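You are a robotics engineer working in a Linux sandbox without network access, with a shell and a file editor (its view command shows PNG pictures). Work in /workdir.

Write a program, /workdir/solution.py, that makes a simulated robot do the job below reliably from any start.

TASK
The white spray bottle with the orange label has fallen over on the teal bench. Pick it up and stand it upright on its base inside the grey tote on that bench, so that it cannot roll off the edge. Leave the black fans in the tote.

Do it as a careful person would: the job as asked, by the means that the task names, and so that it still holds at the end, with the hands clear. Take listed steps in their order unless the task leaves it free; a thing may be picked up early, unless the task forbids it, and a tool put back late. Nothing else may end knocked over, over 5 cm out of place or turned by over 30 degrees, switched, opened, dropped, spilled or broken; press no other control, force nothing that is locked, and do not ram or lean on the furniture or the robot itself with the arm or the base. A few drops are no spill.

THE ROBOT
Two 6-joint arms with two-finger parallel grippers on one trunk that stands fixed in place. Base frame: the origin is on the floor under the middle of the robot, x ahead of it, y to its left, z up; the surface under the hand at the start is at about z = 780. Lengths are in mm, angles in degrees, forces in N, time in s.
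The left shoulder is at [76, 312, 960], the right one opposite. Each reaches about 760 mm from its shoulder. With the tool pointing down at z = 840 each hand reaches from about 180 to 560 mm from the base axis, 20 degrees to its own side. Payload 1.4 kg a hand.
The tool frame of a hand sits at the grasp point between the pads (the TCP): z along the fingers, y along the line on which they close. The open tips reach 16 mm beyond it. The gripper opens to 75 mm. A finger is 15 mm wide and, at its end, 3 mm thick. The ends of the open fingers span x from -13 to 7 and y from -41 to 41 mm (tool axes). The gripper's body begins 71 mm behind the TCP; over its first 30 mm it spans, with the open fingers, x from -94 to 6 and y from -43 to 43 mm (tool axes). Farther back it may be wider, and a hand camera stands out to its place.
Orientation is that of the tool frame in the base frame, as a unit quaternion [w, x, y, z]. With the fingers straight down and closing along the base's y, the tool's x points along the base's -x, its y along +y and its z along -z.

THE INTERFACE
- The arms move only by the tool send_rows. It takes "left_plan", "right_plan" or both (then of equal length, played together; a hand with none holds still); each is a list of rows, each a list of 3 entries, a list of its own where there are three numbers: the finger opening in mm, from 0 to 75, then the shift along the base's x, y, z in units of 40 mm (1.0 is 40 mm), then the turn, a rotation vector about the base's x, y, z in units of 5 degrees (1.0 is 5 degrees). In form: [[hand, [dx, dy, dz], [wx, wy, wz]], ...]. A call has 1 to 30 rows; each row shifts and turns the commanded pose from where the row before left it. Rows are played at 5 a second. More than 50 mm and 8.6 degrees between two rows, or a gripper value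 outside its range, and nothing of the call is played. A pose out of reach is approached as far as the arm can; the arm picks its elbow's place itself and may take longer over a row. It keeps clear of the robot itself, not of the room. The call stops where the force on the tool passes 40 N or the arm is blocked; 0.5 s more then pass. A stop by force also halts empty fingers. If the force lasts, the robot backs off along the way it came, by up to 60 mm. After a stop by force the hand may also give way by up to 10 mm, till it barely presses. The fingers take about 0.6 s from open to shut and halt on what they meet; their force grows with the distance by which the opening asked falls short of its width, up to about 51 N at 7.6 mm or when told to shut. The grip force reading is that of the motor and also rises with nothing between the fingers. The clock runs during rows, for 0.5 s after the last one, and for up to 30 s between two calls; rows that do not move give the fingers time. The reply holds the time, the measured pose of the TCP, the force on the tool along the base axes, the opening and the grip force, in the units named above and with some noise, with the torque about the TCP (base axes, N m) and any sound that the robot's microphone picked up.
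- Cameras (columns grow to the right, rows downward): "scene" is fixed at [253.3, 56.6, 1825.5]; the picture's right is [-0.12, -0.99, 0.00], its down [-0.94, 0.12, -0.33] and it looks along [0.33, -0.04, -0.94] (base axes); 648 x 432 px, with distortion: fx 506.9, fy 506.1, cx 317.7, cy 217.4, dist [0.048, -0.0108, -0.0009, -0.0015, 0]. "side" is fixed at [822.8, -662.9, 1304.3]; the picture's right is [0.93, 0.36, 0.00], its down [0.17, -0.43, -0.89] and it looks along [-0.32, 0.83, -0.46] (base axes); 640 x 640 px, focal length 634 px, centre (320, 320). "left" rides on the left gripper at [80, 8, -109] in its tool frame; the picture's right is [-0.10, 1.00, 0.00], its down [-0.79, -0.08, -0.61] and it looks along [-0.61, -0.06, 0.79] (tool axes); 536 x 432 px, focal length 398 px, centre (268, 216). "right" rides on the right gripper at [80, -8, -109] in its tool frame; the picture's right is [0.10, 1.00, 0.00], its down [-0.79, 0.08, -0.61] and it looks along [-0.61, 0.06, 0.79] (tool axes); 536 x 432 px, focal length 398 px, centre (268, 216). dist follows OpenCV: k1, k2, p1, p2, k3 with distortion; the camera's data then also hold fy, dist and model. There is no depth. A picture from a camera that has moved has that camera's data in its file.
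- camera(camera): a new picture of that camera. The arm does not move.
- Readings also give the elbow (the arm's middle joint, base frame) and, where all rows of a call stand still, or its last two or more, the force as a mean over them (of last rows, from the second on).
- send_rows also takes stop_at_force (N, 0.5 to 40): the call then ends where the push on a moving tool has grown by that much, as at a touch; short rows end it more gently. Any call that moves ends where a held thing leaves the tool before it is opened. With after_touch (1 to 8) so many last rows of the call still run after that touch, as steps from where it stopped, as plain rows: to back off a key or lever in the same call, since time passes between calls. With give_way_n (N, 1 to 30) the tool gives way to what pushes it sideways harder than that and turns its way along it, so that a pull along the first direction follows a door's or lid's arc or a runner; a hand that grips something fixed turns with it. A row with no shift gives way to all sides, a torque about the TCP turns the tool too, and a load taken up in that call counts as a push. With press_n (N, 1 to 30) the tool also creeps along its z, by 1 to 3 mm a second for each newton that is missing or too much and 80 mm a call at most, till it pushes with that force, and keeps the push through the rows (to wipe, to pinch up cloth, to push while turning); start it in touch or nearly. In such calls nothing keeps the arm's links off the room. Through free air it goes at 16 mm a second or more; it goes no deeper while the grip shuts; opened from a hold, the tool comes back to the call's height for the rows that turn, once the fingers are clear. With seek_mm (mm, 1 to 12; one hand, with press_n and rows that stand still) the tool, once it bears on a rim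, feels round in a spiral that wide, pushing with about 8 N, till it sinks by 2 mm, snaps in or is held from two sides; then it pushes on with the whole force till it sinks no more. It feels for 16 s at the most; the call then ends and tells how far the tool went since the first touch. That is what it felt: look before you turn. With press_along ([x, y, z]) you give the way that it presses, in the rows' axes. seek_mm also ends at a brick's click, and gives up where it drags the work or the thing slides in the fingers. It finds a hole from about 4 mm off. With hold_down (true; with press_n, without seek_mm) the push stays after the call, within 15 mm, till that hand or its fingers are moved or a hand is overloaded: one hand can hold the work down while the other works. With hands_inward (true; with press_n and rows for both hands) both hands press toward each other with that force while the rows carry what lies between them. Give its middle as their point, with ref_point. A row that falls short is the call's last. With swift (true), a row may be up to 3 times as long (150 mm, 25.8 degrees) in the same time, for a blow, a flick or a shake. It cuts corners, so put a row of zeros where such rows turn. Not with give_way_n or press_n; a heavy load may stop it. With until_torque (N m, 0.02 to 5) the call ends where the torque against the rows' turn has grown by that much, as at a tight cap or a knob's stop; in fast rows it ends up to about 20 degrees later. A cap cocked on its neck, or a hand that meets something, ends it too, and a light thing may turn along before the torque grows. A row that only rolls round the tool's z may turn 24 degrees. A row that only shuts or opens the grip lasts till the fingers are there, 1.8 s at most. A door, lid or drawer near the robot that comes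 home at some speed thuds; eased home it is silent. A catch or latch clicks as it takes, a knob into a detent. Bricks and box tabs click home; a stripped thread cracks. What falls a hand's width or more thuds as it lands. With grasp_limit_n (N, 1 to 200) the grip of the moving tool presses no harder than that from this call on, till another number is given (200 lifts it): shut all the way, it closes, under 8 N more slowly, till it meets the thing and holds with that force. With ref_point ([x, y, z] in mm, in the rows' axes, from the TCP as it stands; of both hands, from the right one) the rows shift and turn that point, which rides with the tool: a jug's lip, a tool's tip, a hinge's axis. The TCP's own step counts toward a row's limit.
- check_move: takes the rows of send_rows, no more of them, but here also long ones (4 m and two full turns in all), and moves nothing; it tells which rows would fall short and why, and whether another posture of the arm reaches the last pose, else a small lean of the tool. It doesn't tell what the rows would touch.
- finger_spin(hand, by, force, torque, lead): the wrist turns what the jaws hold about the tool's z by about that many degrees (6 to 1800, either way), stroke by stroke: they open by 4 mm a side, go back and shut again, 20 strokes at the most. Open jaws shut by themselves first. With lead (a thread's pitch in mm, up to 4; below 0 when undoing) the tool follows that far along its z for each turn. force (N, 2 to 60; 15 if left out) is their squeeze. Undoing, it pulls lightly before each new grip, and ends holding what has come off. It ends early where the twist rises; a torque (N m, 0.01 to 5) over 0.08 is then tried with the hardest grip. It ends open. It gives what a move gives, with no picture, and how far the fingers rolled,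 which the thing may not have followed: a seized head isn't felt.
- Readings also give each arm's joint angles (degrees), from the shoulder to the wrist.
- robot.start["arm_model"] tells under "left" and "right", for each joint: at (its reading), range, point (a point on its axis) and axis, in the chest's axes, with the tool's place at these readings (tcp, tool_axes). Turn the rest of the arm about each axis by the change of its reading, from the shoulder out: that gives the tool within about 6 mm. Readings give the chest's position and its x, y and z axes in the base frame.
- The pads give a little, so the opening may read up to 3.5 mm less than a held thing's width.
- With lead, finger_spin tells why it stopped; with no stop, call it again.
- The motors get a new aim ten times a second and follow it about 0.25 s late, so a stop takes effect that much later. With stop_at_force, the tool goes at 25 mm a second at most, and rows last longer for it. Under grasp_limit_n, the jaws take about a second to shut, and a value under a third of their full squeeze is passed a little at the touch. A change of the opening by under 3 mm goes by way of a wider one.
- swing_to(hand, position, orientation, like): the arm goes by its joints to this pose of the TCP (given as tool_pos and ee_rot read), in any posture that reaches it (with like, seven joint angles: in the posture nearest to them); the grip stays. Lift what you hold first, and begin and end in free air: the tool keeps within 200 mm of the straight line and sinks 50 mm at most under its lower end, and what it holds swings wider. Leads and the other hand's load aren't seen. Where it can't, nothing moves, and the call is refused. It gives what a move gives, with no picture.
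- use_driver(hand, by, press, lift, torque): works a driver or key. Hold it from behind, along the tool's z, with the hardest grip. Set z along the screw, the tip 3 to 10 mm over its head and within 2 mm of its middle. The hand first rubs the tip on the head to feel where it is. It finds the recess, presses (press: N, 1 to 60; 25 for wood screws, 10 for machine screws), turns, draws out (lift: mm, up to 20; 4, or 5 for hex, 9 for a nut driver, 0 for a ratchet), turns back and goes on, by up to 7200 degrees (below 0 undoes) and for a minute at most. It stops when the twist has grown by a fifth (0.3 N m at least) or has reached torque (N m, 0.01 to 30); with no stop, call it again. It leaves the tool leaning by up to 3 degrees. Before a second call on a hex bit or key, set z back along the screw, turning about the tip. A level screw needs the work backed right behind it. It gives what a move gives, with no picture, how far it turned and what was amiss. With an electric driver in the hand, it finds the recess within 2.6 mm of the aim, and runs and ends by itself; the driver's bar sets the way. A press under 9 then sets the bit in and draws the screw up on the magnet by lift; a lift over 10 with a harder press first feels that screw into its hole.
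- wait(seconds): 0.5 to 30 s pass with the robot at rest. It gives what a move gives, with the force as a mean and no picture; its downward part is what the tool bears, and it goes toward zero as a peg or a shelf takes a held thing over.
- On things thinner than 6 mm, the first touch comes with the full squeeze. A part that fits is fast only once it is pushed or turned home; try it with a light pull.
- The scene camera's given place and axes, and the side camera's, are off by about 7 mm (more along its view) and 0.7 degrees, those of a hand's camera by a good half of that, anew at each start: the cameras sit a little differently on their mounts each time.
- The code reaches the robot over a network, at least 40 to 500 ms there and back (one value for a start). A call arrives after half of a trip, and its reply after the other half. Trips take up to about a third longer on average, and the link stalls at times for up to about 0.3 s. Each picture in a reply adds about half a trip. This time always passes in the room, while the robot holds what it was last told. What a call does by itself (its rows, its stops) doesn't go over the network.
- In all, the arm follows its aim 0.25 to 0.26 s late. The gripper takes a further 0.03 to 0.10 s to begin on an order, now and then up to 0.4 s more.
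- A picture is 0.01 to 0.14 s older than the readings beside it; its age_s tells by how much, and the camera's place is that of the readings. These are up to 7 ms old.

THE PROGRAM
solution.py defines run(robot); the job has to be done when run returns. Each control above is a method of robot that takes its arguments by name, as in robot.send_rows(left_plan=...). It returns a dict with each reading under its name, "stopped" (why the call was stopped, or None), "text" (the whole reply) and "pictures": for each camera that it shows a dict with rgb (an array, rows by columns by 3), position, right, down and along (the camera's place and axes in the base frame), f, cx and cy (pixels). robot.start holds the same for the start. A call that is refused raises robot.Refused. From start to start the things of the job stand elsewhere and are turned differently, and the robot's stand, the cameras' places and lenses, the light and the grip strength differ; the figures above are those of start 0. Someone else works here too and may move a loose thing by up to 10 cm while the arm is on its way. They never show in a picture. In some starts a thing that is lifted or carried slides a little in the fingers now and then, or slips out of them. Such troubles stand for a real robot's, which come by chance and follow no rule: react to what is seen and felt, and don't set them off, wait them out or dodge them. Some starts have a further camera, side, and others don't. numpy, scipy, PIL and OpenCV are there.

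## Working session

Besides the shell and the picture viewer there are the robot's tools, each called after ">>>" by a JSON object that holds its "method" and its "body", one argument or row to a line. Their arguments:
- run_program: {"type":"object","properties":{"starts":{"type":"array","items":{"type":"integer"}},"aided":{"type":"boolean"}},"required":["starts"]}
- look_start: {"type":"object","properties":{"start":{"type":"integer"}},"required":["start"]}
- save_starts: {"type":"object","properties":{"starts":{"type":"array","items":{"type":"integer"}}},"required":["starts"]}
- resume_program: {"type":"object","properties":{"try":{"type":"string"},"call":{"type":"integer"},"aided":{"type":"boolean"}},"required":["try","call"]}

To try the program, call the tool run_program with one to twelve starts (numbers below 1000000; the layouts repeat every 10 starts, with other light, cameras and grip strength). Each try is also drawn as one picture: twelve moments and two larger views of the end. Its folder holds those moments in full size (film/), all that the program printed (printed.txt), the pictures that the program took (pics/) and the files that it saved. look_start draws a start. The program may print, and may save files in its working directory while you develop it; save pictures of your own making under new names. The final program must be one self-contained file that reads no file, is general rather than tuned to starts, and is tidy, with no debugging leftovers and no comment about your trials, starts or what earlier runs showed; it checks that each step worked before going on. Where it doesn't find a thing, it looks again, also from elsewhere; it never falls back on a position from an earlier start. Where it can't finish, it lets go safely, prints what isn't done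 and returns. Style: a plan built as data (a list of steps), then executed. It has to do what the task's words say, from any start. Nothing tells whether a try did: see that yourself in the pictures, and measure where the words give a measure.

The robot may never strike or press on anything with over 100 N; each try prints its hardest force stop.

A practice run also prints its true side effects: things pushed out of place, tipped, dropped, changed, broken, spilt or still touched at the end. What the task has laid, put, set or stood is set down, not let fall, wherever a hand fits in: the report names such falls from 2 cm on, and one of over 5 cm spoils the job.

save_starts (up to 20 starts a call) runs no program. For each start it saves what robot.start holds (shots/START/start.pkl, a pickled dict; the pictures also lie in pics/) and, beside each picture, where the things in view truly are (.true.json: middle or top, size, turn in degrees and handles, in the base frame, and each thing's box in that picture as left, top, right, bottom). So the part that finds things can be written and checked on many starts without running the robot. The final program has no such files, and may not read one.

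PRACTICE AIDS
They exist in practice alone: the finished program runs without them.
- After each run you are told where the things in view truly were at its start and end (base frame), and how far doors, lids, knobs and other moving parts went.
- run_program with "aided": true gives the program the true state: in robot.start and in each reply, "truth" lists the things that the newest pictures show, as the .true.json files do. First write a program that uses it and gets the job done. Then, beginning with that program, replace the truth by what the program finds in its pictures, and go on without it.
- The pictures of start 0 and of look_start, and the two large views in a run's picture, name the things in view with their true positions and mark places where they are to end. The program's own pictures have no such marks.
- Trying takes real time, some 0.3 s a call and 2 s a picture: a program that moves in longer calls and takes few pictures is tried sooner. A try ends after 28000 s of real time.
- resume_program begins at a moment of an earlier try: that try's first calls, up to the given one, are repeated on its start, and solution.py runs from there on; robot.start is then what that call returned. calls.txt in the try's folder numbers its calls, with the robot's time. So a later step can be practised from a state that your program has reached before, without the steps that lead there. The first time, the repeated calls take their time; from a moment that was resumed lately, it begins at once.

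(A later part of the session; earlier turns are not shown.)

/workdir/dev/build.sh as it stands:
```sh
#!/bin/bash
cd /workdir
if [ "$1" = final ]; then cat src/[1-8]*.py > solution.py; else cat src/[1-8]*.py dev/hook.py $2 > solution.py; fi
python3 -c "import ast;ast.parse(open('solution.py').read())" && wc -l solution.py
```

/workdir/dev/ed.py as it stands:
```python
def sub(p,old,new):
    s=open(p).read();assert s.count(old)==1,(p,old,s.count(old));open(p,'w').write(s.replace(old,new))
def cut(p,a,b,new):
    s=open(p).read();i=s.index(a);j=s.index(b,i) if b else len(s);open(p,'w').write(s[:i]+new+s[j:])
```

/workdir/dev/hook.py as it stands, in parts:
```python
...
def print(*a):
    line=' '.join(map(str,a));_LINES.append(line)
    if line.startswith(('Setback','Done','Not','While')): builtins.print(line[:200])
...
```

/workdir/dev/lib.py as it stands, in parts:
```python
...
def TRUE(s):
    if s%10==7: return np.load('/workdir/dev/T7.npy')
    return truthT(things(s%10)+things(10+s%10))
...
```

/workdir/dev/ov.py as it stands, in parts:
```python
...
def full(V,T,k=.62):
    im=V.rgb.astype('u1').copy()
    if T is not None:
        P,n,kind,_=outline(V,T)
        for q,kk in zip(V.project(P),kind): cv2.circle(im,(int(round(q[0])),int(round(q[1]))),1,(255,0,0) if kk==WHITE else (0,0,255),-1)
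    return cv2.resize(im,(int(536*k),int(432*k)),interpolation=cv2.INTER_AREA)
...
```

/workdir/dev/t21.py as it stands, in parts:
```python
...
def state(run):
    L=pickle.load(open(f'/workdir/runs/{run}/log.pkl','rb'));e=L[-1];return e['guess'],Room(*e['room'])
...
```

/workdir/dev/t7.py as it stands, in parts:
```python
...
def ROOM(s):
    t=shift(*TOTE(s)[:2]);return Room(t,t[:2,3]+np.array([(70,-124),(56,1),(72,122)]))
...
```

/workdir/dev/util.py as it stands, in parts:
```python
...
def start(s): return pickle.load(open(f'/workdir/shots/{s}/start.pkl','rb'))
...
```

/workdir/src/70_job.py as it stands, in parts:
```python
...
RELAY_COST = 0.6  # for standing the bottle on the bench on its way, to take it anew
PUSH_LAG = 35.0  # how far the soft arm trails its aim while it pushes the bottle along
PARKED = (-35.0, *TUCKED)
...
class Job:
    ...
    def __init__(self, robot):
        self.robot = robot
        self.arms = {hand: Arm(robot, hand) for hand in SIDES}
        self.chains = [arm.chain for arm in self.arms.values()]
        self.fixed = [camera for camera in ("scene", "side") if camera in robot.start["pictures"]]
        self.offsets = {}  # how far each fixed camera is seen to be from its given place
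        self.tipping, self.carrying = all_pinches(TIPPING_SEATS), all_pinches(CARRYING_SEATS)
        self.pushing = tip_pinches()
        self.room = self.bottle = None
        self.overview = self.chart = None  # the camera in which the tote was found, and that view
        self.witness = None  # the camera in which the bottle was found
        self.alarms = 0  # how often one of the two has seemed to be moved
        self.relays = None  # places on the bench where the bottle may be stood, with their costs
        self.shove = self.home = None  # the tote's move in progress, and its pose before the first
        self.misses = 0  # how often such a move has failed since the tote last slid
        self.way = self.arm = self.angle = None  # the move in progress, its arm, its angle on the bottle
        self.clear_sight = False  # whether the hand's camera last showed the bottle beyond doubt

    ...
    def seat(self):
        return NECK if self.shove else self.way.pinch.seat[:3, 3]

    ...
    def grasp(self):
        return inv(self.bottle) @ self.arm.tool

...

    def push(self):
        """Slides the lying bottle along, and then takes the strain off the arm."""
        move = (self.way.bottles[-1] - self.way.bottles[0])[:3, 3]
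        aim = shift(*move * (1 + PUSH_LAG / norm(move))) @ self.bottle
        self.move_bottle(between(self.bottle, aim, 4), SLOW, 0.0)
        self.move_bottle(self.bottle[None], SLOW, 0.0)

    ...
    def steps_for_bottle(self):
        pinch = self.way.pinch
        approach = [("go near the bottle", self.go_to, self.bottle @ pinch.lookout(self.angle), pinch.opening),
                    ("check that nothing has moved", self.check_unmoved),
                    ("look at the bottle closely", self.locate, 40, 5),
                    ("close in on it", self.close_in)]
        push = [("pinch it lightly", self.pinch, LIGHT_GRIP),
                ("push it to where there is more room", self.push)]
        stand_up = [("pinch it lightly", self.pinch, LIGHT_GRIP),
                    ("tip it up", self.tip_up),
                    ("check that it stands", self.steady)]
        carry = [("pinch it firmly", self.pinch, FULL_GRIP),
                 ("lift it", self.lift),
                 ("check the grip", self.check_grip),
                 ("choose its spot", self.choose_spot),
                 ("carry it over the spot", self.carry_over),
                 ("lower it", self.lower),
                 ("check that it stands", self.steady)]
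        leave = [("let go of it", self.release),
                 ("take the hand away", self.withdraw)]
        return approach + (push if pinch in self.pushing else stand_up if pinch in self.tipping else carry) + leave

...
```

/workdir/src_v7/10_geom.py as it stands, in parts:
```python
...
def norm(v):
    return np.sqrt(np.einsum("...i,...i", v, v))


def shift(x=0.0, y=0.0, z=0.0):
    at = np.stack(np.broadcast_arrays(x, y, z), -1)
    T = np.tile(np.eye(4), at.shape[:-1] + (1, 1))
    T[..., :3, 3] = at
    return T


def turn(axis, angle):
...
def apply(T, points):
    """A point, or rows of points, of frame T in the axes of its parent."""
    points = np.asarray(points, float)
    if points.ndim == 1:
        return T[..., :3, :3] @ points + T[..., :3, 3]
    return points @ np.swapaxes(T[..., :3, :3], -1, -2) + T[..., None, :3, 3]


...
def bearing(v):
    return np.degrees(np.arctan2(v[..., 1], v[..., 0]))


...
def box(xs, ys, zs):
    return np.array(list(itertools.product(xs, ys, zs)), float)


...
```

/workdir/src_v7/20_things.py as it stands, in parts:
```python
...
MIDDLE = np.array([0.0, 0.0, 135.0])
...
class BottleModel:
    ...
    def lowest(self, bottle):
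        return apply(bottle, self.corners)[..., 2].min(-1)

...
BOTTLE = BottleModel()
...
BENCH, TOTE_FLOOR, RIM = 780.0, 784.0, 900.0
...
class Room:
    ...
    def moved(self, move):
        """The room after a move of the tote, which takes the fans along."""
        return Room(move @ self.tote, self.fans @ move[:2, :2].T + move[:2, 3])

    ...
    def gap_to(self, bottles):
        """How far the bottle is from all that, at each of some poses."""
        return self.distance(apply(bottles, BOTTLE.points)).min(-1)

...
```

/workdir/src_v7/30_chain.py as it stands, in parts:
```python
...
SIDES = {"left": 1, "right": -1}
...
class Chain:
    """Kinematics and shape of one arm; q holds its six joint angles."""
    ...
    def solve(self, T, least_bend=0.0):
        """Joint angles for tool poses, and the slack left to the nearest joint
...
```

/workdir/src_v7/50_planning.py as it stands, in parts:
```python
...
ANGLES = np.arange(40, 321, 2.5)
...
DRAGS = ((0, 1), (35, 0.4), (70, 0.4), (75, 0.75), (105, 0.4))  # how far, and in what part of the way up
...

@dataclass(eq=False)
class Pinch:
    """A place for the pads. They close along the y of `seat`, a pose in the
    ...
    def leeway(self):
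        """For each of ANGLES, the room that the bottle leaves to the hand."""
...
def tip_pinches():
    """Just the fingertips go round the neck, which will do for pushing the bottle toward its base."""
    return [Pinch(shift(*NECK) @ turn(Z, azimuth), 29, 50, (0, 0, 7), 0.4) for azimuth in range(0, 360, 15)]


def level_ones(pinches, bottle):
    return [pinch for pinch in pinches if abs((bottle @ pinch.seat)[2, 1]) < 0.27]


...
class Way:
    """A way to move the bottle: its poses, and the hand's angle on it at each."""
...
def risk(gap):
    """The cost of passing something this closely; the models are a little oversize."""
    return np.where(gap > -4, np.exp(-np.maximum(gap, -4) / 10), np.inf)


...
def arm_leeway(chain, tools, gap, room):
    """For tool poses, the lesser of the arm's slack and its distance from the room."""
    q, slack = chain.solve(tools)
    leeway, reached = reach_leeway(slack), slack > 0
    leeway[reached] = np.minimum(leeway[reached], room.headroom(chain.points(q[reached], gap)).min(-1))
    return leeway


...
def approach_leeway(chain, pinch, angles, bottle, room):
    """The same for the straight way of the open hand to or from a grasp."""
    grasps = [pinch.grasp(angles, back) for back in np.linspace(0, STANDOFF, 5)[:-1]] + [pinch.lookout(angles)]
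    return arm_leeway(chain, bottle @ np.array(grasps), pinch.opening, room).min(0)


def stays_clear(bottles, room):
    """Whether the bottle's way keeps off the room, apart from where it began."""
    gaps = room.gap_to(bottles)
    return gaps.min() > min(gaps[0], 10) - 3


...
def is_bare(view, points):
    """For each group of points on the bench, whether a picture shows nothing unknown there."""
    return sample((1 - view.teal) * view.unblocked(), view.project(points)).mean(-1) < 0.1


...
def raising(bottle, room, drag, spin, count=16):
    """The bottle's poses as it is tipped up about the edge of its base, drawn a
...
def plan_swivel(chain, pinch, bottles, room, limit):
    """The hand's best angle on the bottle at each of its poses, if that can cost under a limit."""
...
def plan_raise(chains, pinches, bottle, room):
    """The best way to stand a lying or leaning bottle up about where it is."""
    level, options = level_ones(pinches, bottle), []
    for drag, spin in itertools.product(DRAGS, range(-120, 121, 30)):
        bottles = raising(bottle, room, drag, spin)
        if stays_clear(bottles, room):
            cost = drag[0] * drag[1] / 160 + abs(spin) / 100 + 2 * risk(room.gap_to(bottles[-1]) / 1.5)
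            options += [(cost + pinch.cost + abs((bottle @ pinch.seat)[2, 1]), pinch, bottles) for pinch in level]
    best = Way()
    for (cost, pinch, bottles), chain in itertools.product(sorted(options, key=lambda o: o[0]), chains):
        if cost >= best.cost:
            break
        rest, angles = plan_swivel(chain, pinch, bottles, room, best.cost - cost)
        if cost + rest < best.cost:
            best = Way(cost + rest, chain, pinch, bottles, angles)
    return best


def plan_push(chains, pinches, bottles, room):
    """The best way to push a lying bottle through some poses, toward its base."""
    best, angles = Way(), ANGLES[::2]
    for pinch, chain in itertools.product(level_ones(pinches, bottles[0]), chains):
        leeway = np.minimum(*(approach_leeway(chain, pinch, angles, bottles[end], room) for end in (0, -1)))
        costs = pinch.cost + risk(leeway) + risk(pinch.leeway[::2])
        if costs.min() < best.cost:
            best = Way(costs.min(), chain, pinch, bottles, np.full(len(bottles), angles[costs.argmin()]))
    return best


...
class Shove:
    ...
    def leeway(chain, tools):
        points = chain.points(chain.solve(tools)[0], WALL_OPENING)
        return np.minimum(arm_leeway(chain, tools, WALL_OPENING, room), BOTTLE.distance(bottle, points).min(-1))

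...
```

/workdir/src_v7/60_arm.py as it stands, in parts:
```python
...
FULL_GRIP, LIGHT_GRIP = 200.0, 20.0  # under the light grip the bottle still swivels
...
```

View /workdir/runs/052_start411/film.png

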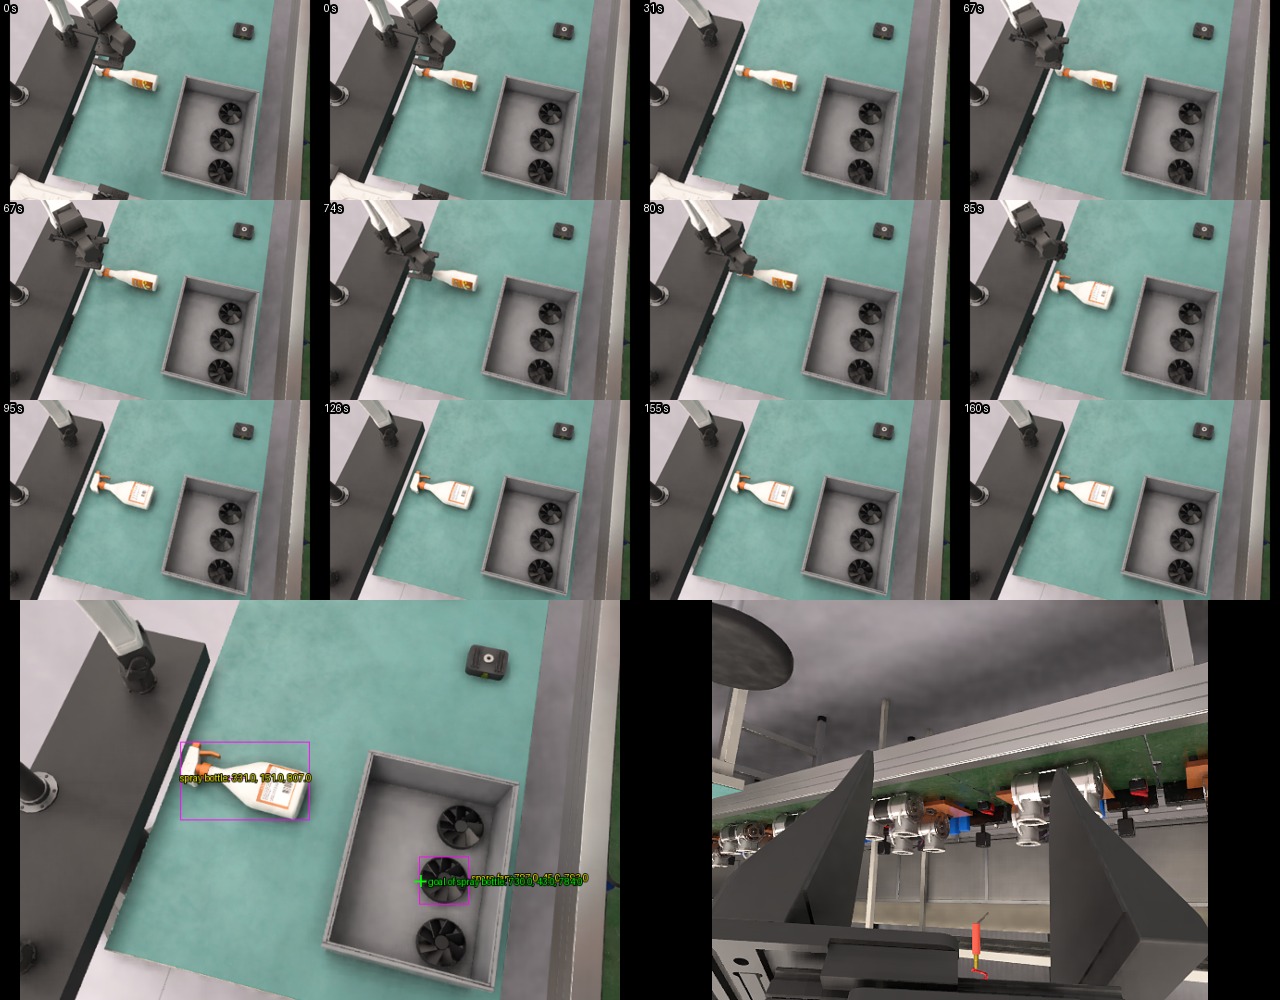

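```bash
cd /workdir/dev; cat > t29.py <<'E'
from t21 import *
B,room=state(sys.argv[1]);lay=int(sys.argv[1][-1]);chains=[Chain(h,start(lay)) for h in SIDES]
print(chains[0].low,chains[0].high)
for p in level_ones(P,B):
    ok=p.leeway>-4;print(round(float(bearing(p.seat[:3,0]))),p.seat[2,3],' '.join(f'{int(a)}:{l:.0f}' for a,l in zip(ANGLES[ok][::2],p.leeway[ok][::2])))
out=[]
for push in(0,60):
  B1=shift(*-B[:2,2]*push)@B
  for drag,spin in itertools.product(DRAGS,range(-180,181,30)):
    bs=raising(B1,room,drag,spin)
    for ch in chains:
      for p in level_ones(P,B):
        tools=bs[:,None]@p.grasp(ANGLES);sl=ch.solve(tools)[1];ok=(sl>0)&(p.leeway>-4)
        if not ok.any(1).all(): continue
        lw=np.full(sl.shape,-99.);lw[ok]=arm_leeway(ch,tools[ok],p.width,room)
        e=[np.where(ok[i],np.maximum(approach_leeway(ch,p,ANGLES,bs[i],room),-99),-99).max() for i in(0,-1)]
        out.append((min(lw.max(1).min(),*e),push,drag,spin,ch.hand,round(float(bearing(p.seat[:3,0]))),stays_clear(bs,room),lw.max(1).round().astype(int).tolist(),np.round(e).tolist(),plan_swivel(ch,p,bs,room,99)[0]))
for o in sorted(out,key=lambda o:-o[0])[:25]: print(*o)
E
OMP_NUM_THREADS=1 python3 t29.py 052_start411
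```

```text
[-148.    -88.     13.76  -88.      2.   -118.  ] [173. 118. 175.  88. 178. 118.]
75 198.0 62:11 222:10 227:12 232:15 237:16 242:16 247:16 252:16 257:16
90 198.0 52:-2 57:12 62:16 67:15 72:15 77:14 82:14 87:12 92:11 215:11 220:14 225:15 230:15 235:15 240:16 245:16 250:16 255:16 260:16 265:16
-105 198.0 62:16 242:10 247:10 252:11 257:12
-90 198.0 52:-2 57:12 62:16 67:15 72:15 77:14 82:14 87:12 92:11 215:11 220:14 225:15 230:15 235:15 240:16 245:16 250:16 255:16 260:16 265:16
13.083680529105436 60 (105, 0.4) -150 left 90 True [13, 32, 51, 51, 51, 50, 40, 31, 23, 17, 13, 14, 19, 30, 28, 15] [13.0, 15.0] 1.375828284315004
11.939676901560915 0 (35, 0.4) -150 left 90 True [12, 32, 49, 49, 49, 50, 40, 30, 22, 16, 12, 13, 19, 31, 26, 13] [12.0, 13.0] 1.4927564425271058
10.585979715561905 0 (70, 0.4) -150 left 90 True [12, 32, 49, 47, 46, 47, 40, 31, 24, 19, 16, 15, 19, 27, 33, 22] [12.0, 11.0] 1.518623425332037
9.625333388489139 0 (75, 0.75) -150 left 90 True [12, 32, 49, 49, 49, 50, 40, 31, 23, 18, 15, 15, 19, 26, 35, 23] [12.0, 10.0] 1.5570376393257157
8.948615800374398 60 (70, 0.4) -150 left 90 True [13, 32, 51, 53, 53, 52, 40, 29, 20, 13, 9, 10, 18, 33, 20, 9] [13.0, 9.0] 1.6545554650161387
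8.41752024319743 60 (75, 0.75) -150 left 90 True [13, 32, 51, 55, 55, 52, 38, 27, 18, 12, 8, 11, 19, 32, 21, 10] [13.0, 10.0] 1.6392460458948634
7.275979672463166 0 (0, 1) -150 left 90 True [12, 32, 51, 51, 52, 52, 39, 28, 19, 12, 7, 9, 18, 32, 19, 8] [12.0, 8.0] 1.8050028018179842
4.4397240083717975 0 (105, 0.4) -150 left 90 False [12, 32, 47, 45, 44, 44, 38, 31, 25, 21, 18, 17, 19, 24, 32, 33] [12.0, 4.0] 1.7990877779996475
-8.333728379850754 0 (70, 0.4) 120 left 75 True [-8, 21, 37, 34, 27, 19, 14, 9, 7, 7, 10, 15, 23, 33, 29, 20] [-8.0, 12.0] inf
-8.333728379850754 0 (105, 0.4) -150 left 75 False [-8, 21, 45, 46, 45, 44, 43, 38, 34, 31, 30, 32, 37, 29, 15, 5] [-8.0, 5.0] inf
-8.333728379850754 0 (105, 0.4) 120 left 75 False [-8, 21, 38, 34, 27, 20, 16, 13, 12, 13, 15, 20, 27, 34, 30, 22] [-8.0, 9.0] inf
-99.0 0 (0, 1) -120 left 75 True [-8, 21, 48, 51, 51, 53, 46, 38, 30, 24, 19, 15, 15, 17, 23, 33] [-8.0, -99.0] inf
-99.0 0 (0, 1) 90 left 90 True [12, 32, 49, 49, 48, 42, 33, 25, 18, 13, 8, 6, 7, 10, 14, 20] [12.0, -99.0] inf
-99.0 0 (35, 0.4) -120 left 75 True [-8, 21, 47, 49, 48, 49, 46, 39, 32, 26, 21, 18, 17, 18, 22, 29] [-8.0, -99.0] inf
-99.0 0 (35, 0.4) -120 left 90 True [12, 32, 49, 49, 48, 50, 45, 36, 27, 19, 13, 8, 5, 4, 7, 11] [12.0, -99.0] inf
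-99.0 0 (35, 0.4) 90 left 90 True [12, 32, 49, 49, 47, 41, 33, 26, 21, 17, 14, 13, 13, 15, 19, 24] [12.0, -99.0] inf
-99.0 0 (70, 0.4) -120 left 75 True [-8, 21, 47, 47, 46, 46, 45, 38, 32, 27, 23, 20, 18, 19, 21, 25] [-8.0, -99.0] inf
-99.0 0 (70, 0.4) -120 left 90 True [12, 32, 49, 47, 46, 46, 44, 36, 28, 21, 16, 11, 8, 7, 9, 11] [12.0, -99.0] inf
-99.0 0 (70, 0.4) 90 left 90 True [12, 32, 49, 49, 46, 39, 32, 27, 23, 20, 18, 17, 18, 20, 23, 27] [12.0, -99.0] inf
-99.0 0 (75, 0.75) -120 left 75 True [-8, 21, 47, 49, 48, 49, 46, 39, 32, 27, 23, 20, 18, 19, 21, 24] [-8.0, -99.0] inf
-99.0 0 (75, 0.75) -120 left 90 True [12, 32, 49, 49, 48, 49, 45, 36, 28, 21, 15, 11, 9, 8, 9, 12] [12.0, -99.0] inf
-99.0 0 (75, 0.75) 90 left 90 True [12, 32, 49, 49, 47, 40, 33, 27, 22, 19, 17, 18, 18, 20, 23, 27] [12.0, -99.0] inf
-99.0 0 (105, 0.4) -120 left 75 False [-8, 21, 45, 44, 44, 42, 42, 37, 32, 27, 23, 20, 19, 18, 19, 22] [-8.0, -99.0] inf
-99.0 0 (105, 0.4) -120 left 90 False [12, 32, 47, 45, 43, 43, 42, 35, 28, 22, 17, 13, 11, 9, 10, 11] [12.0, -99.0] inf
-99.0 0 (105, 0.4) 90 left 75 False [-8, 21, 39, 37, 32, 25, 20, 16, 12, 9, 7, 7, 7, 8, 10, 13] [-8.0, -99.0] inf
```

```bash
cd /workdir; python3 - <<'E'
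exec(open('dev/ed.py').read())
sub('src/50_planning.py','range(-120, 121, 30)','range(-165, 166, 15)')
E
cd dev; cat > t30.py <<'E'
from t21 import *
def case(i):
    rng=np.random.default_rng(1000+i);lay=[1,4,6,1,0,2][i%6];room=ROOM(lay)
    room=room.moved(shift(*rng.normal(0,12,2)))
    while True:
        wide=i%2
        c=np.array([rng.uniform(290,540 if wide else 420),rng.uniform(*((-50,330) if wide else (100,280)))]);yaw=rng.uniform(0,360) if wide else 180+rng.normal(0,15)
        R=turn(Z,yaw)@turn(Y,90)@turn(Z,rng.choice([90,-90]))
        B=shift(*c)@R@shift(z=-135);B=shift(z=BENCH-BOTTLE.lowest(B))@B
        if room.gap_to(B)>0: return B,room,lay
if __name__=='__main__':
    cases=[(*state('052_start411'),1)]+[case(i) for i in range(int(sys.argv[1]))]
    with Pool(os.cpu_count()) as p: R=p.map(job,cases,1)
    for i,(c,s) in enumerate(R):
        if c>float(sys.argv[2]) or i==0: print(i-1,cases[i][2],s)
    C=np.array([c for c,_ in R]);print('finite',np.isfinite(C).mean(),'under 3',(C<3).mean(),'median',np.median(C))
E
OMP_NUM_THREADS=1 timeout 570 python3 t30.py 80 4
```

```text
(no output)
```

```bash
cd /workdir/dev; OMP_NUM_THREADS=1 timeout 3000 python3 t30.py 60 3.5
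```

```text
-1 1 neck [269. 154. 808.] dir 179 flat True: 3.14 l z198 ang 267.5->237.5 end [433. 184.] spin 105 base moves [-34.  35.] 11s
1 4 neck [393. 305. 809.] dir 27 flat True: NONE 4s
5 2 neck [394. 138. 809.] dir -59 flat True: NONE 13s
18 1 neck [341. 255. 809.] dir 172 flat True: 3.63 l z198 ang 265.0->232.5 end [458. 262.] spin 120 base moves [-79.  35.] 8s
20 6 neck [239. 245. 809.] dir 163 flat True: 3.64 l z198 ang 267.5->225.0 end [406. 176.] spin -135 base moves [-23. -13.] 29s
33 1 neck [391.  97. 809.] dir 143 flat True: 3.52 r z198 ang 85.0->85.0 end [490.  -6.] spin -60 base moves [-59.  16.] 5s
34 0 neck [240. 248. 809.] dir -164 flat True: 4.20 l z198 ang 270.0->270.0 end [487. 320.] spin 0 base moves [58. 17.] 26s
35 2 neck [425. 300. 809.] dir -173 flat True: 3.70 l z198 ang 237.5->227.5 end [507. 337.] spin 105 base moves [-114.   11.] 4s
43 4 neck [429. 328. 809.] dir 51 flat True: NONE 20s
44 6 neck [231. 270. 809.] dir 177 flat True: 4.02 l z198 ang 270.0->270.0 end [489. 257.] spin 0 base moves [60. -3.] 24s
47 2 neck [386. 106. 809.] dir -78 flat True: 4.21 l z198 ang 70.0->70.0 end [315. 436.] spin 0 base moves [-29. 137.] 28s
finite 0.9508196721311475 under 3 0.3442622950819672 median 3.1949993971638753
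```

```bash
cd /workdir; python3 - <<'E'
exec(open('dev/ed.py').read())
p='src/50_planning.py'
cut(p,'def plan_push(','@dataclass\nclass Shove','''def plan_slide(chains, pinches, bottles, room):
    """The best way to slide a lying bottle lengthwise through some poses."""
    best, angles = Way(), ANGLES[::2]
    for pinch, chain in itertools.product(level_ones(pinches, bottles[0]), chains):
        leeway = np.minimum(*(approach_leeway(chain, pinch, angles, bottles[end], room) for end in (0, -1)))
        costs = pinch.cost + risk(leeway) + risk(pinch.leeway[::2])
        if costs.min() < best.cost:
            best = Way(costs.min(), chain, pinch, bottles, np.full(len(bottles), angles[costs.argmin()]))
    return best


def plan_on_bench(chains, tipping, sliding, bottle, room, view):
    """The best first move for a bottle that lies on the bench. It is raised, or, if there
    is little room for that where it lies, slid along first."""
    best = plan_raise(chains, tipping, bottle, room)
    along = bottle[:2, 2] / max(norm(bottle[:2, 2]), 1e-6)
    for length in (-60, 60, -100, 100, -140, 140):
        bottles = shift(*np.outer(along, np.linspace(0, length, 6))) @ bottle
        if best.cost < 1.5 or room.gap_to(bottles[1:]).min() < min(room.gap_to(bottle), 30):
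            continue
        ahead = apply(bottles[-1], MIDDLE + np.sign(length) * box((-30, 0, 30), (-30, 0, 30), (145, 165)))
        way = plan_slide(chains, sliding, bottles, room)
        if way.cost + 1.5 < best.cost and is_bare(view, ahead):
            way.cost += plan_raise(chains, tipping, bottles[-1], room).cost
            best = way if way.cost < best.cost else best
    return best


''')
sub(p,'which will do for pushing the bottle toward its base','which will do for sliding the bottle lengthwise')
p='src/70_job.py'
s=open(p).read()
s=s.replace('self.pushing','self.sliding').replace('PUSH_LAG = 35.0  # how far the soft arm trails its aim while it pushes the bottle along','SLIDE_LAG = 35.0  # how far the soft arm trails its aim while it slides the bottle along').replace('PUSH_LAG','SLIDE_LAG')
s=s.replace('def push(self)','def slide_bottle(self)').replace('''        push = [("pinch it lightly", self.pinch, LIGHT_GRIP),
                ("push it to where there is more room", self.push)]''','''        slide = [("pinch it lightly", self.pinch, LIGHT_GRIP),
                 ("slide it to where there is more room", self.slide_bottle)]''').replace('(push if pinch','(slide if pinch')
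open(p,'w').write(s)
E
grep -n "push" src/70_job.py; sed -n '/^def plan_slide/,/^class Shove/p' src/50_planning.py | tail -8; cd dev; cat > t31.py <<'E'
from t30 import *
with Pool(2) as p:
    for c,s in p.map(job,[case(i) for i in(1,5,43,47,20,34)]+[(TRUE(s),ROOM(s),s) for s in(1,4,6)]+[(*state('047_start411'),1),(*state('047_start86'),6)],1): print(s)
E
OMP_NUM_THREADS=1 timeout 570 python3 t31.py
```

```text
        if way.cost + 1.5 < best.cost and is_bare(view, ahead):
            way.cost += plan_raise(chains, tipping, bottles[-1], room).cost
            best = way if way.cost < best.cost else best
    return best


@dataclass
class Shove:
neck [393. 305. 809.] dir 27 flat True: NONE 16s
neck [394. 138. 809.] dir -59 flat True: 2.75 l z198 ang 60.0->60.0 end [364. 188.] spin 0 base moves [  71. -121.] 28s
neck [429. 328. 809.] dir 51 flat True: NONE 18s
neck [386. 106. 809.] dir -78 flat True: 2.92 r z198 ang 225.0->225.0 end [373. 162.] spin 0 base moves [  29. -137.] 41s
neck [239. 245. 809.] dir 163 flat True: 3.64 l z198 ang 267.5->225.0 end [406. 176.] spin -135 base moves [-23. -13.] 20s
neck [240. 248. 809.] dir -164 flat True: 4.20 l z198 ang 270.0->270.0 end [487. 320.] spin 0 base moves [58. 17.] 21s
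neck [277. 203. 838.] dir -179 flat False: 0.68 l z253 ang 260.0->130.0 end [453. 205.] spin 0 base moves [-22.  -0.] 2s
neck [289. 196. 838.] dir -179 flat False: 0.65 l z253 ang 257.5->130.0 end [465. 198.] spin 0 base moves [-22.  -0.] 1s
neck [334. 198. 838.] dir -179 flat False: 0.60 l z253 ang 257.5->132.5 end [510. 200.] spin 0 base moves [-22.  -0.] 1s
neck [240. 129. 810.] dir -172 flat True: 4.26 l z198 ang 270.0->270.0 end [495. 165.] spin 4 base moves [59.  9.] 9s
neck [241. 152. 805.] dir 174 flat True: 4.14 l z198 ang 270.0->270.0 end [498. 127.] spin -3 base moves [60. -6.] 13s
```

```bash
cd /workdir; dev/build.sh dev
```

```text
1879 solution.py
```

>>> {"method": "run_program", "body": {
  "starts": [411,86,154,401,306,412,125,123,405,302,303,311],
  "aided": true
}}

```text
start 411: the program ran to its end; ended at 257 s after 84 calls; force stops 0; side effects: none; picture: runs/053_start411/film.png
truly, at the start (base frame, mm): spray bottle middle [340.0, 204.0, 833.0], turned -78.0 degrees; grey fan tote 3 top [730.0, 43.0, 784.0], turned 0.0 degrees; spare fan middle [787.0, 45.0, 793.0], turned 45.0 degrees; spray bottle trigger middle [249.0, 207.0, 799.0], turned to -0.0 degrees (shut 0.0, open 20.0)
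truly, at the end (base frame, mm): spray bottle middle [658.0, 101.0, 919.0], turned -59.0 degrees; grey fan tote 3 top [730.0, 43.0, 784.0], turned 0.0 degrees; spare fan middle [787.0, 45.0, 793.0], turned 45.0 degrees
truly, parts that move: spray bottle trigger turns from 0 (shut) to 20 (open) degrees: -0 at the start, -0 to -0 on the way, -0 at the end
Setback: the move was stopped in row 18 (left hand): the held thing left the tool; the commanded pose is now the measured one
Done: the bottle stands upright in the tote.

start 86: the program ran to its end; ended at 398 s after 133 calls; force stops 0; side effects: none; picture: runs/053_start86/film.png
truly, at the start (base frame, mm): spray bottle middle [397.0, 199.0, 833.0], turned -77.0 degrees; grey fan tote 3 top [780.0, 153.0, 784.0], turned 0.0 degrees; spare fan middle [837.0, 155.0, 793.0], turned 45.0 degrees; spray bottle trigger middle [305.0, 202.0, 799.0], turned to -0.0 degrees (shut 0.0, open 20.0)
truly, at the end (base frame, mm): spray bottle middle [707.0, 188.0, 919.0], turned -60.0 degrees; grey fan tote 3 top [780.0, 153.0, 784.0], turned 0.0 degrees; spare fan middle [837.0, 155.0, 793.0], turned 45.0 degrees
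truly, parts that move: spray bottle trigger turns from 0 (shut) to 20 (open) degrees: -0 at the start, -0 to -0 on the way, -0 at the end
Setback: the move was stopped in row 12 (left hand): the held thing left the tool; the commanded pose is now the measured one
Setback: the move was stopped in row 15 (left hand): the held thing left the tool; the commanded pose is now the measured one
Setback: the move was stopped in row 10 (left hand): the held thing left the tool; the commanded pose is now the measured one
Setback: the left arm did not get where it was sent
Setback: the left arm did not get where it was sent
Done: the bottle stands upright in the tote.

start 154: the program ran to its end; ended at 257 s after 95 calls; force stops 0; side effects: none; picture: runs/053_start154/film.png
truly, at the start (base frame, mm): spray bottle middle [352.0, 197.0, 833.0], turned -77.0 degrees; grey fan tote 3 top [730.0, 264.0, 784.0], turned 0.0 degrees; spare fan middle [787.0, 266.0, 793.0], turned 45.0 degrees; spray bottle trigger middle [261.0, 200.0, 799.0], turned to -0.0 degrees (shut 0.0, open 20.0)
truly, at the end (base frame, mm): spray bottle middle [682.0, 313.0, 919.0], turned 46.0 degrees; grey fan tote 3 top [730.0, 264.0, 784.0], turned 0.0 degrees; spare fan middle [787.0, 266.0, 793.0], turned 45.0 degrees; spray bottle trigger middle [657.0, 287.0, 1009.0], turned to -0.0 degrees (shut 0.0, open 20.0)
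truly, parts that move: spray bottle trigger turns from 0 (shut) to 20 (open) degrees: -0 at the start, -0 to -0 on the way, -0 at the end
Setback: the move was stopped in row 22 (left hand): the held thing left the tool; the commanded pose is now the measured one
Setback: the move was stopped in row 17 (left hand): the held thing left the tool; the commanded pose is now the measured one
Done: the bottle stands upright in the tote.

start 401: the program ran to its end; ended at 247 s after 69 calls; force stops 0; side effects: none; picture: runs/053_start401/film.png
truly, at the start (base frame, mm): spray bottle middle [340.0, 204.0, 833.0], turned -78.0 degrees; grey fan tote 3 top [730.0, 43.0, 784.0], turned 0.0 degrees; spare fan middle [787.0, 45.0, 793.0], turned 45.0 degrees; spray bottle trigger middle [249.0, 207.0, 799.0], turned to -0.0 degrees (shut 0.0, open 20.0)
truly, at the end (base frame, mm): spray bottle middle [682.0, 98.0, 919.0], turned 29.0 degrees; grey fan tote 3 top [730.0, 43.0, 784.0], turned 0.0 degrees; spare fan middle [787.0, 45.0, 793.0], turned 45.0 degrees
truly, parts that move: spray bottle trigger turns from 0 (shut) to 20 (open) degrees: -0 at the start, -0 to -0 on the way, -0 at the end
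Setback: the move was stopped in row 14 (left hand): the held thing left the tool; the commanded pose is now the measured one
Done: the bottle stands upright in the tote.

start 306: the program ran to its end; ended at 164 s after 59 calls; force stops 0; side effects: none; picture: runs/053_start306/film.png
truly, at the start (base frame, mm): spray bottle middle [397.0, 199.0, 833.0], turned -77.0 degrees; grey fan tote 3 top [780.0, 153.0, 784.0], turned 0.0 degrees; spare fan middle [837.0, 155.0, 793.0], turned 45.0 degrees; spray bottle trigger middle [305.0, 202.0, 799.0], turned to -0.0 degrees (shut 0.0, open 20.0)
truly, at the end (base frame, mm): spray bottle middle [717.0, 184.0, 919.0], turned -61.0 degrees; grey fan tote 3 top [780.0, 153.0, 784.0], turned 0.0 degrees; spare fan middle [837.0, 155.0, 793.0], turned 45.0 degrees
truly, parts that move: spray bottle trigger turns from 0 (shut) to 20 (open) degrees: -0 at the start, -0 to -0 on the way, -0 at the end
Done: the bottle stands upright in the tote.

start 412: the program ran to its end; ended at 107 s after 41 calls; force stops 0; side effects: none; picture: runs/053_start412/film.png
truly, at the start (base frame, mm): spray bottle middle [512.0, 150.0, 915.0], turned 0.0 degrees; grey fan tote 3 top [745.0, 50.0, 784.0], turned 0.0 degrees; spare fan middle [802.0, 52.0, 793.0], turned 45.0 degrees; spray bottle trigger middle [476.0, 150.0, 1005.0], turned to -0.0 degrees (shut 0.0, open 20.0)
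truly, at the end (base frame, mm): spray bottle middle [694.0, 144.0, 919.0], turned -59.0 degrees; grey fan tote 3 top [745.0, 50.0, 784.0], turned 0.0 degrees; spare fan middle [802.0, 52.0, 793.0], turned 45.0 degrees
truly, parts that move: spray bottle trigger turns from 0 (shut) to 20 (open) degrees: -0 at the start, -0 to -0 on the way, -0 at the end
Done: the bottle stands upright in the tote.

start 125: the program ran to its end; ended at 301 s after 105 calls; force stops 0; side effects: none; picture: runs/053_start125/film.png
truly, at the start (base frame, mm): spray bottle middle [612.0, 150.0, 915.0], turned 0.0 degrees; grey fan tote 3 top [780.0, -114.0, 784.0], turned 0.0 degrees; spare fan middle [837.0, -112.0, 793.0], turned 45.0 degrees; spray bottle trigger middle [576.0, 150.0, 1005.0], turned to -0.0 degrees (shut 0.0, open 20.0)
truly, at the end (base frame, mm): spray bottle middle [718.0, -124.0, 919.0], turned 62.0 degrees; grey fan tote 3 top [780.0, -114.0, 784.0], turned 0.0 degrees; spare fan middle [837.0, -112.0, 793.0], turned 45.0 degrees
truly, parts that move: spray bottle trigger turns from 0 (shut) to 20 (open) degrees: -0 at the start, -0 to -0 on the way, -0 at the end
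Setback: the move was stopped in row 22 (left hand): the held thing left the tool; the commanded pose is now the measured one
Setback: the move was stopped in row 19 (left hand): the held thing left the tool; the commanded pose is now the measured one
Setback: the move was stopped in row 21 (right hand): the held thing left the tool; the commanded pose is now the measured one
Done: the bottle stands upright in the tote.

start 123: the program ran to its end; ended at 93 s after 35 calls; force stops 0; side effects: none; picture: runs/053_start123/film.png
truly, at the start (base frame, mm): spray bottle middle [562.0, 200.0, 915.0], turned 0.0 degrees; grey fan tote 3 top [730.0, -56.0, 784.0], turned 0.0 degrees; spare fan middle [787.0, -54.0, 793.0], turned 45.0 degrees; spray bottle trigger middle [526.0, 200.0, 1005.0], turned to -0.0 degrees (shut 0.0, open 20.0); grey fan tote 3 middle [730.0, -56.0, 840.0], turned 90.0 degrees; spare fan middle [801.0, -179.0, 793.0], turned 26.0 degrees
truly, at the end (base frame, mm): spray bottle middle [665.0, 30.0, 919.0], turned -75.0 degrees; grey fan tote 3 top [730.0, -56.0, 784.0], turned 0.0 degrees; spare fan middle [787.0, -54.0, 793.0], turned 45.0 degrees
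truly, parts that move: spray bottle trigger turns from 0 (shut) to 20 (open) degrees: -0 at the start, -0 to -0 on the way, -0 at the end
Done: the bottle stands upright in the tote.

start 405: the program ran to its end; ended at 109 s after 36 calls; force stops 0; side effects: none; picture: runs/053_start405/film.png
truly, at the start (base frame, mm): spray bottle middle [612.0, 150.0, 915.0], turned 0.0 degrees; grey fan tote 3 top [780.0, -114.0, 784.0], turned 0.0 degrees; spare fan middle [837.0, -112.0, 793.0], turned 45.0 degrees; spray bottle trigger middle [576.0, 150.0, 1005.0], turned to -0.0 degrees (shut 0.0, open 20.0)
truly, at the end (base frame, mm): spray bottle middle [709.0, 17.0, 919.0], turned 14.0 degrees; grey fan tote 3 top [780.0, -114.0, 784.0], turned 0.0 degrees; spare fan middle [837.0, -112.0, 793.0], turned 45.0 degrees
truly, parts that move: spray bottle trigger turns from 0 (shut) to 20 (open) degrees: -0 at the start, -0 to -0 on the way, -0 at the end
Done: the bottle stands upright in the tote.

start 302: the program ran to its end; ended at 151 s after 57 calls; force stops 0; side effects: none; picture: runs/053_start302/film.png
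truly, at the start (base frame, mm): spray bottle middle [512.0, 150.0, 915.0], turned 0.0 degrees; grey fan tote 3 top [745.0, 50.0, 784.0], turned 0.0 degrees; spare fan middle [802.0, 52.0, 793.0], turned 45.0 degrees; spray bottle trigger middle [476.0, 150.0, 1005.0], turned to -0.0 degrees (shut 0.0, open 20.0)
truly, at the end (base frame, mm): spray bottle middle [689.0, 152.0, 919.0], turned -61.0 degrees; grey fan tote 3 top [745.0, 50.0, 784.0], turned 0.0 degrees; spare fan middle [802.0, 52.0, 793.0], turned 45.0 degrees
truly, parts that move: spray bottle trigger turns from 0 (shut) to 20 (open) degrees: -0 at the start, -0 to -0 on the way, -0 at the end
Setback: the move was stopped in row 24 (left hand): the held thing left the tool; the commanded pose is now the measured one
Done: the bottle stands upright in the tote.

start 303: the program ran to its end; ended at 97 s after 37 calls; force stops 0; side effects: none; picture: runs/053_start303/film.png
truly, at the start (base frame, mm): spray bottle middle [562.0, 200.0, 915.0], turned 0.0 degrees; grey fan tote 3 top [730.0, -56.0, 784.0], turned 0.0 degrees; spare fan middle [787.0, -54.0, 793.0], turned 45.0 degrees; spray bottle trigger middle [526.0, 200.0, 1005.0], turned to -0.0 degrees (shut 0.0, open 20.0); grey fan tote 3 middle [730.0, -56.0, 840.0], turned 90.0 degrees; spare fan middle [801.0, -179.0, 793.0], turned 26.0 degrees
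truly, at the end (base frame, mm): spray bottle middle [671.0, 36.0, 919.0], turned -74.0 degrees; grey fan tote 3 top [730.0, -56.0, 784.0], turned 0.0 degrees; spare fan middle [787.0, -54.0, 793.0], turned 45.0 degrees
truly, parts that move: spray bottle trigger turns from 0 (shut) to 20 (open) degrees: -0 at the start, -0 to -0 on the way, -0 at the end
Done: the bottle stands upright in the tote.

start 311: the program ran to its end; ended at 177 s after 52 calls; force stops 0; side effects: none; picture: runs/053_start311/film.png
truly, at the start (base frame, mm): spray bottle middle [340.0, 204.0, 833.0], turned -78.0 degrees; grey fan tote 3 top [730.0, 43.0, 784.0], turned 0.0 degrees; spare fan middle [787.0, 45.0, 793.0], turned 45.0 degrees; spray bottle trigger middle [249.0, 207.0, 799.0], turned to -0.0 degrees (shut 0.0, open 20.0)
truly, at the end (base frame, mm): spray bottle middle [671.0, 106.0, 919.0], turned -59.0 degrees; grey fan tote 3 top [730.0, 43.0, 784.0], turned 0.0 degrees; spare fan middle [787.0, 45.0, 793.0], turned 45.0 degrees
truly, parts that move: spray bottle trigger turns from 0 (shut) to 20 (open) degrees: -0 at the start, -0 to -0 on the way, -0 at the end
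Done: the bottle stands upright in the tote.
```

```bash
cd /workdir; grep -B14 -A8 "did not get" runs/053_start86/dev.txt | cut -c1-240
```

```text
     fingers (0, 200.0) gap 24.0 force 52.0 at [ 489.  193. 1020.]
     sight a=0.85 moved [-0.5  0.3 -0. ] [ 0.3 -0.8 -0.6] tcp_b [ -6.    0.7 240.9] z_b [57.3  0.4 -0.7] | err head [-12.  -8.  -1.] base [-8. -6. -1.] rot [ 0.4 -1.  -0.4] true tilt 0.1
Step: lift it
     move l t=241.4 n=9 w=8.0 at [ 492.  203. 1043.] err [-0.7  1.3 -2. ] [-0.5  0.4 -0.1] dq [-0.3  0.5  0.4 -1.6 -0.4  1.2] gap 24.0 model [ 2.4  2.1  6.3 -0.1] q [ -8.  10. 127. -48.  22.   2.] lag [1.1 1.8 7.3 0.5]
     sight a=0.88 moved [-0.1 -0.1 -5.6] [ 0.3  0.2 -0.1] tcp_b [ -5.9   0.8 246.5] z_b [57.3  0.5 -0.4] | err head [-10.  -8.   1.] base [ -4. -12.   1.] rot [-0.9 -1.2 -0.3] true tilt 0.7
     move l t=244.6 n=8 w=8.0 at [ 493.  202. 1163.] err [ -0.3   0.4 -28.1] [  1.5 -11.3   0.2] dq [ -0.   -0.2  13.1 -24.1   0.2  -0.1] gap 0.0 model [0. 0. 0. 0.] q [ -7.   1. 114. -38.  23.   1.] lag [ 1.8  2.2  5.7 -0.6]
Setback: the move was stopped in row 10 (left hand): the held thing left the tool; the commanded pose is now the measured one
     fingers (75.0,) gap 75.1 force 0.1 at [ 493.  202. 1161.]
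     move l t=251.6 n=8 w=0.0 at [ 440.  296. 1185.] err [ 2.  -1.5  8.7] [ 0.1 -2.   0.3] dq [ 0.3 -0.1 -0.9 -0.6  1.1 -0.3] gap 75.1
     move l t=262.0 n=2 w=0.0 at [ 307.  475. 1156.] err [-3.   0.6  7.6] [ 0.7 -0.5 -0.2] dq [-0.4 -0.2 -1.5  0.9 -0.2 -0.7] gap 75.1
   look True scene tote (array([780., 145.]), 0.1, [[838.0, 147.0], [848.0, 27.0], [853.0, 261.0]]) bottle [505. 202. 780.] up [-0. -0. 57.] yaw -60 | err head [ 3. -6. -0.] base [ 3. -6. -0.] rot [0.1 0.1 0. ] true tilt 0.1 10s
   way 1.45 left seat [ -2.   0. 249.] az 0 ang 90.0->90.0 end [724. 143. 784.] up [ 0.  0. 57.] yaw -60 top 945 lean 10 2s
Step: go near the bottle
     move l t=280.9 n=1 w=0.0 at [ 444.  302. 1022.] err [-3.5 -0.6 -2.4] [ 0.1  0.7 -0.3] dq [-0.1 -1.4 -0.4  8.4 -0.4 -6. ] gap 75.1
Setback: the left arm did not get where it was sent
     move l t=291.0 n=1 w=0.0 at [ 309.  477. 1150.] err [-1.1  1.8  2.3] [ 0.1 -0.2  0.3] dq [-0.5  0.1 -0.6  0.2 -0.1 -0.1] gap 75.1
   look True scene tote (array([780., 145.]), 0.1, [[838.0, 147.0], [848.0, 27.0], [853.0, 261.0]]) bottle [505. 202. 780.] up [ 0.  0. 57.] yaw -60 | err head [ 3. -6. -0.] base [ 3. -6. -0.] rot [0.1 0.1 0. ] true tilt 0.1 12s
   way 1.55 left seat [ -2.   0. 247.] az 0 ang 90.0->90.0 end [724. 143. 784.] up [ 0.  0. 57.] yaw -60 top 945 lean 10 2s
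Step: go near the bottle
     move l t=310.8 n=1 w=0.0 at [ 446.  303. 1017.] err [-1.8  0.5 -5.3] [0.1 1.  0.3] dq [-0.1 -1.2 -0.6 10.2  0.2 -7.5] gap 75.1
Setback: the left arm did not get where it was sent
     move l t=320.5 n=1 w=0.0 at [ 310.  475. 1149.] err [-0.   0.7  1.3] [-0.2 -0.3  0.6] dq [-0.2  0.2 -0.5  0.2 -0.   0.5] gap 75.1
   look True scene tote (array([780., 145.]), 0.1, [[838.0, 147.0], [848.0, 27.0], [853.0, 261.0]]) bottle [506. 202. 780.] up [-0. -0. 57.] yaw -60 | err head [ 3. -6. -0.] base [ 3. -6. -0.] rot [0.1 0.1 0. ] true tilt 0.1 12s
   way 1.70 left seat [ -2.   0. 249.] az 0 ang 90.0->90.0 end [724. 143. 784.] up [ 0.  0. 57.] yaw -60 top 945 lean 10 2s
Step: go near the bottle
     move l t=340.6 n=1 w=0.0 at [ 444.  300. 1018.] err [-3.6 -2.2 -6. ] [-0.1  1.  -0.1] dq [ 0.1 -0.9  0.4  6.1  0.1 -4.7] gap 75.1
Step: check that nothing has moved
Step: look at the bottle closely
     sight a=0.77 moved [-0.9  1.1  3.4] [ 3.4 -5.7  1.2] tcp_b [-114.5   -3.3  234.9] z_b [57.3 -1.3 -0.3] | err head [ 2. -5.  3.] base [26. 10.  5.] rot [ 3.5 -5.7  1.2] true tilt 0.1
```

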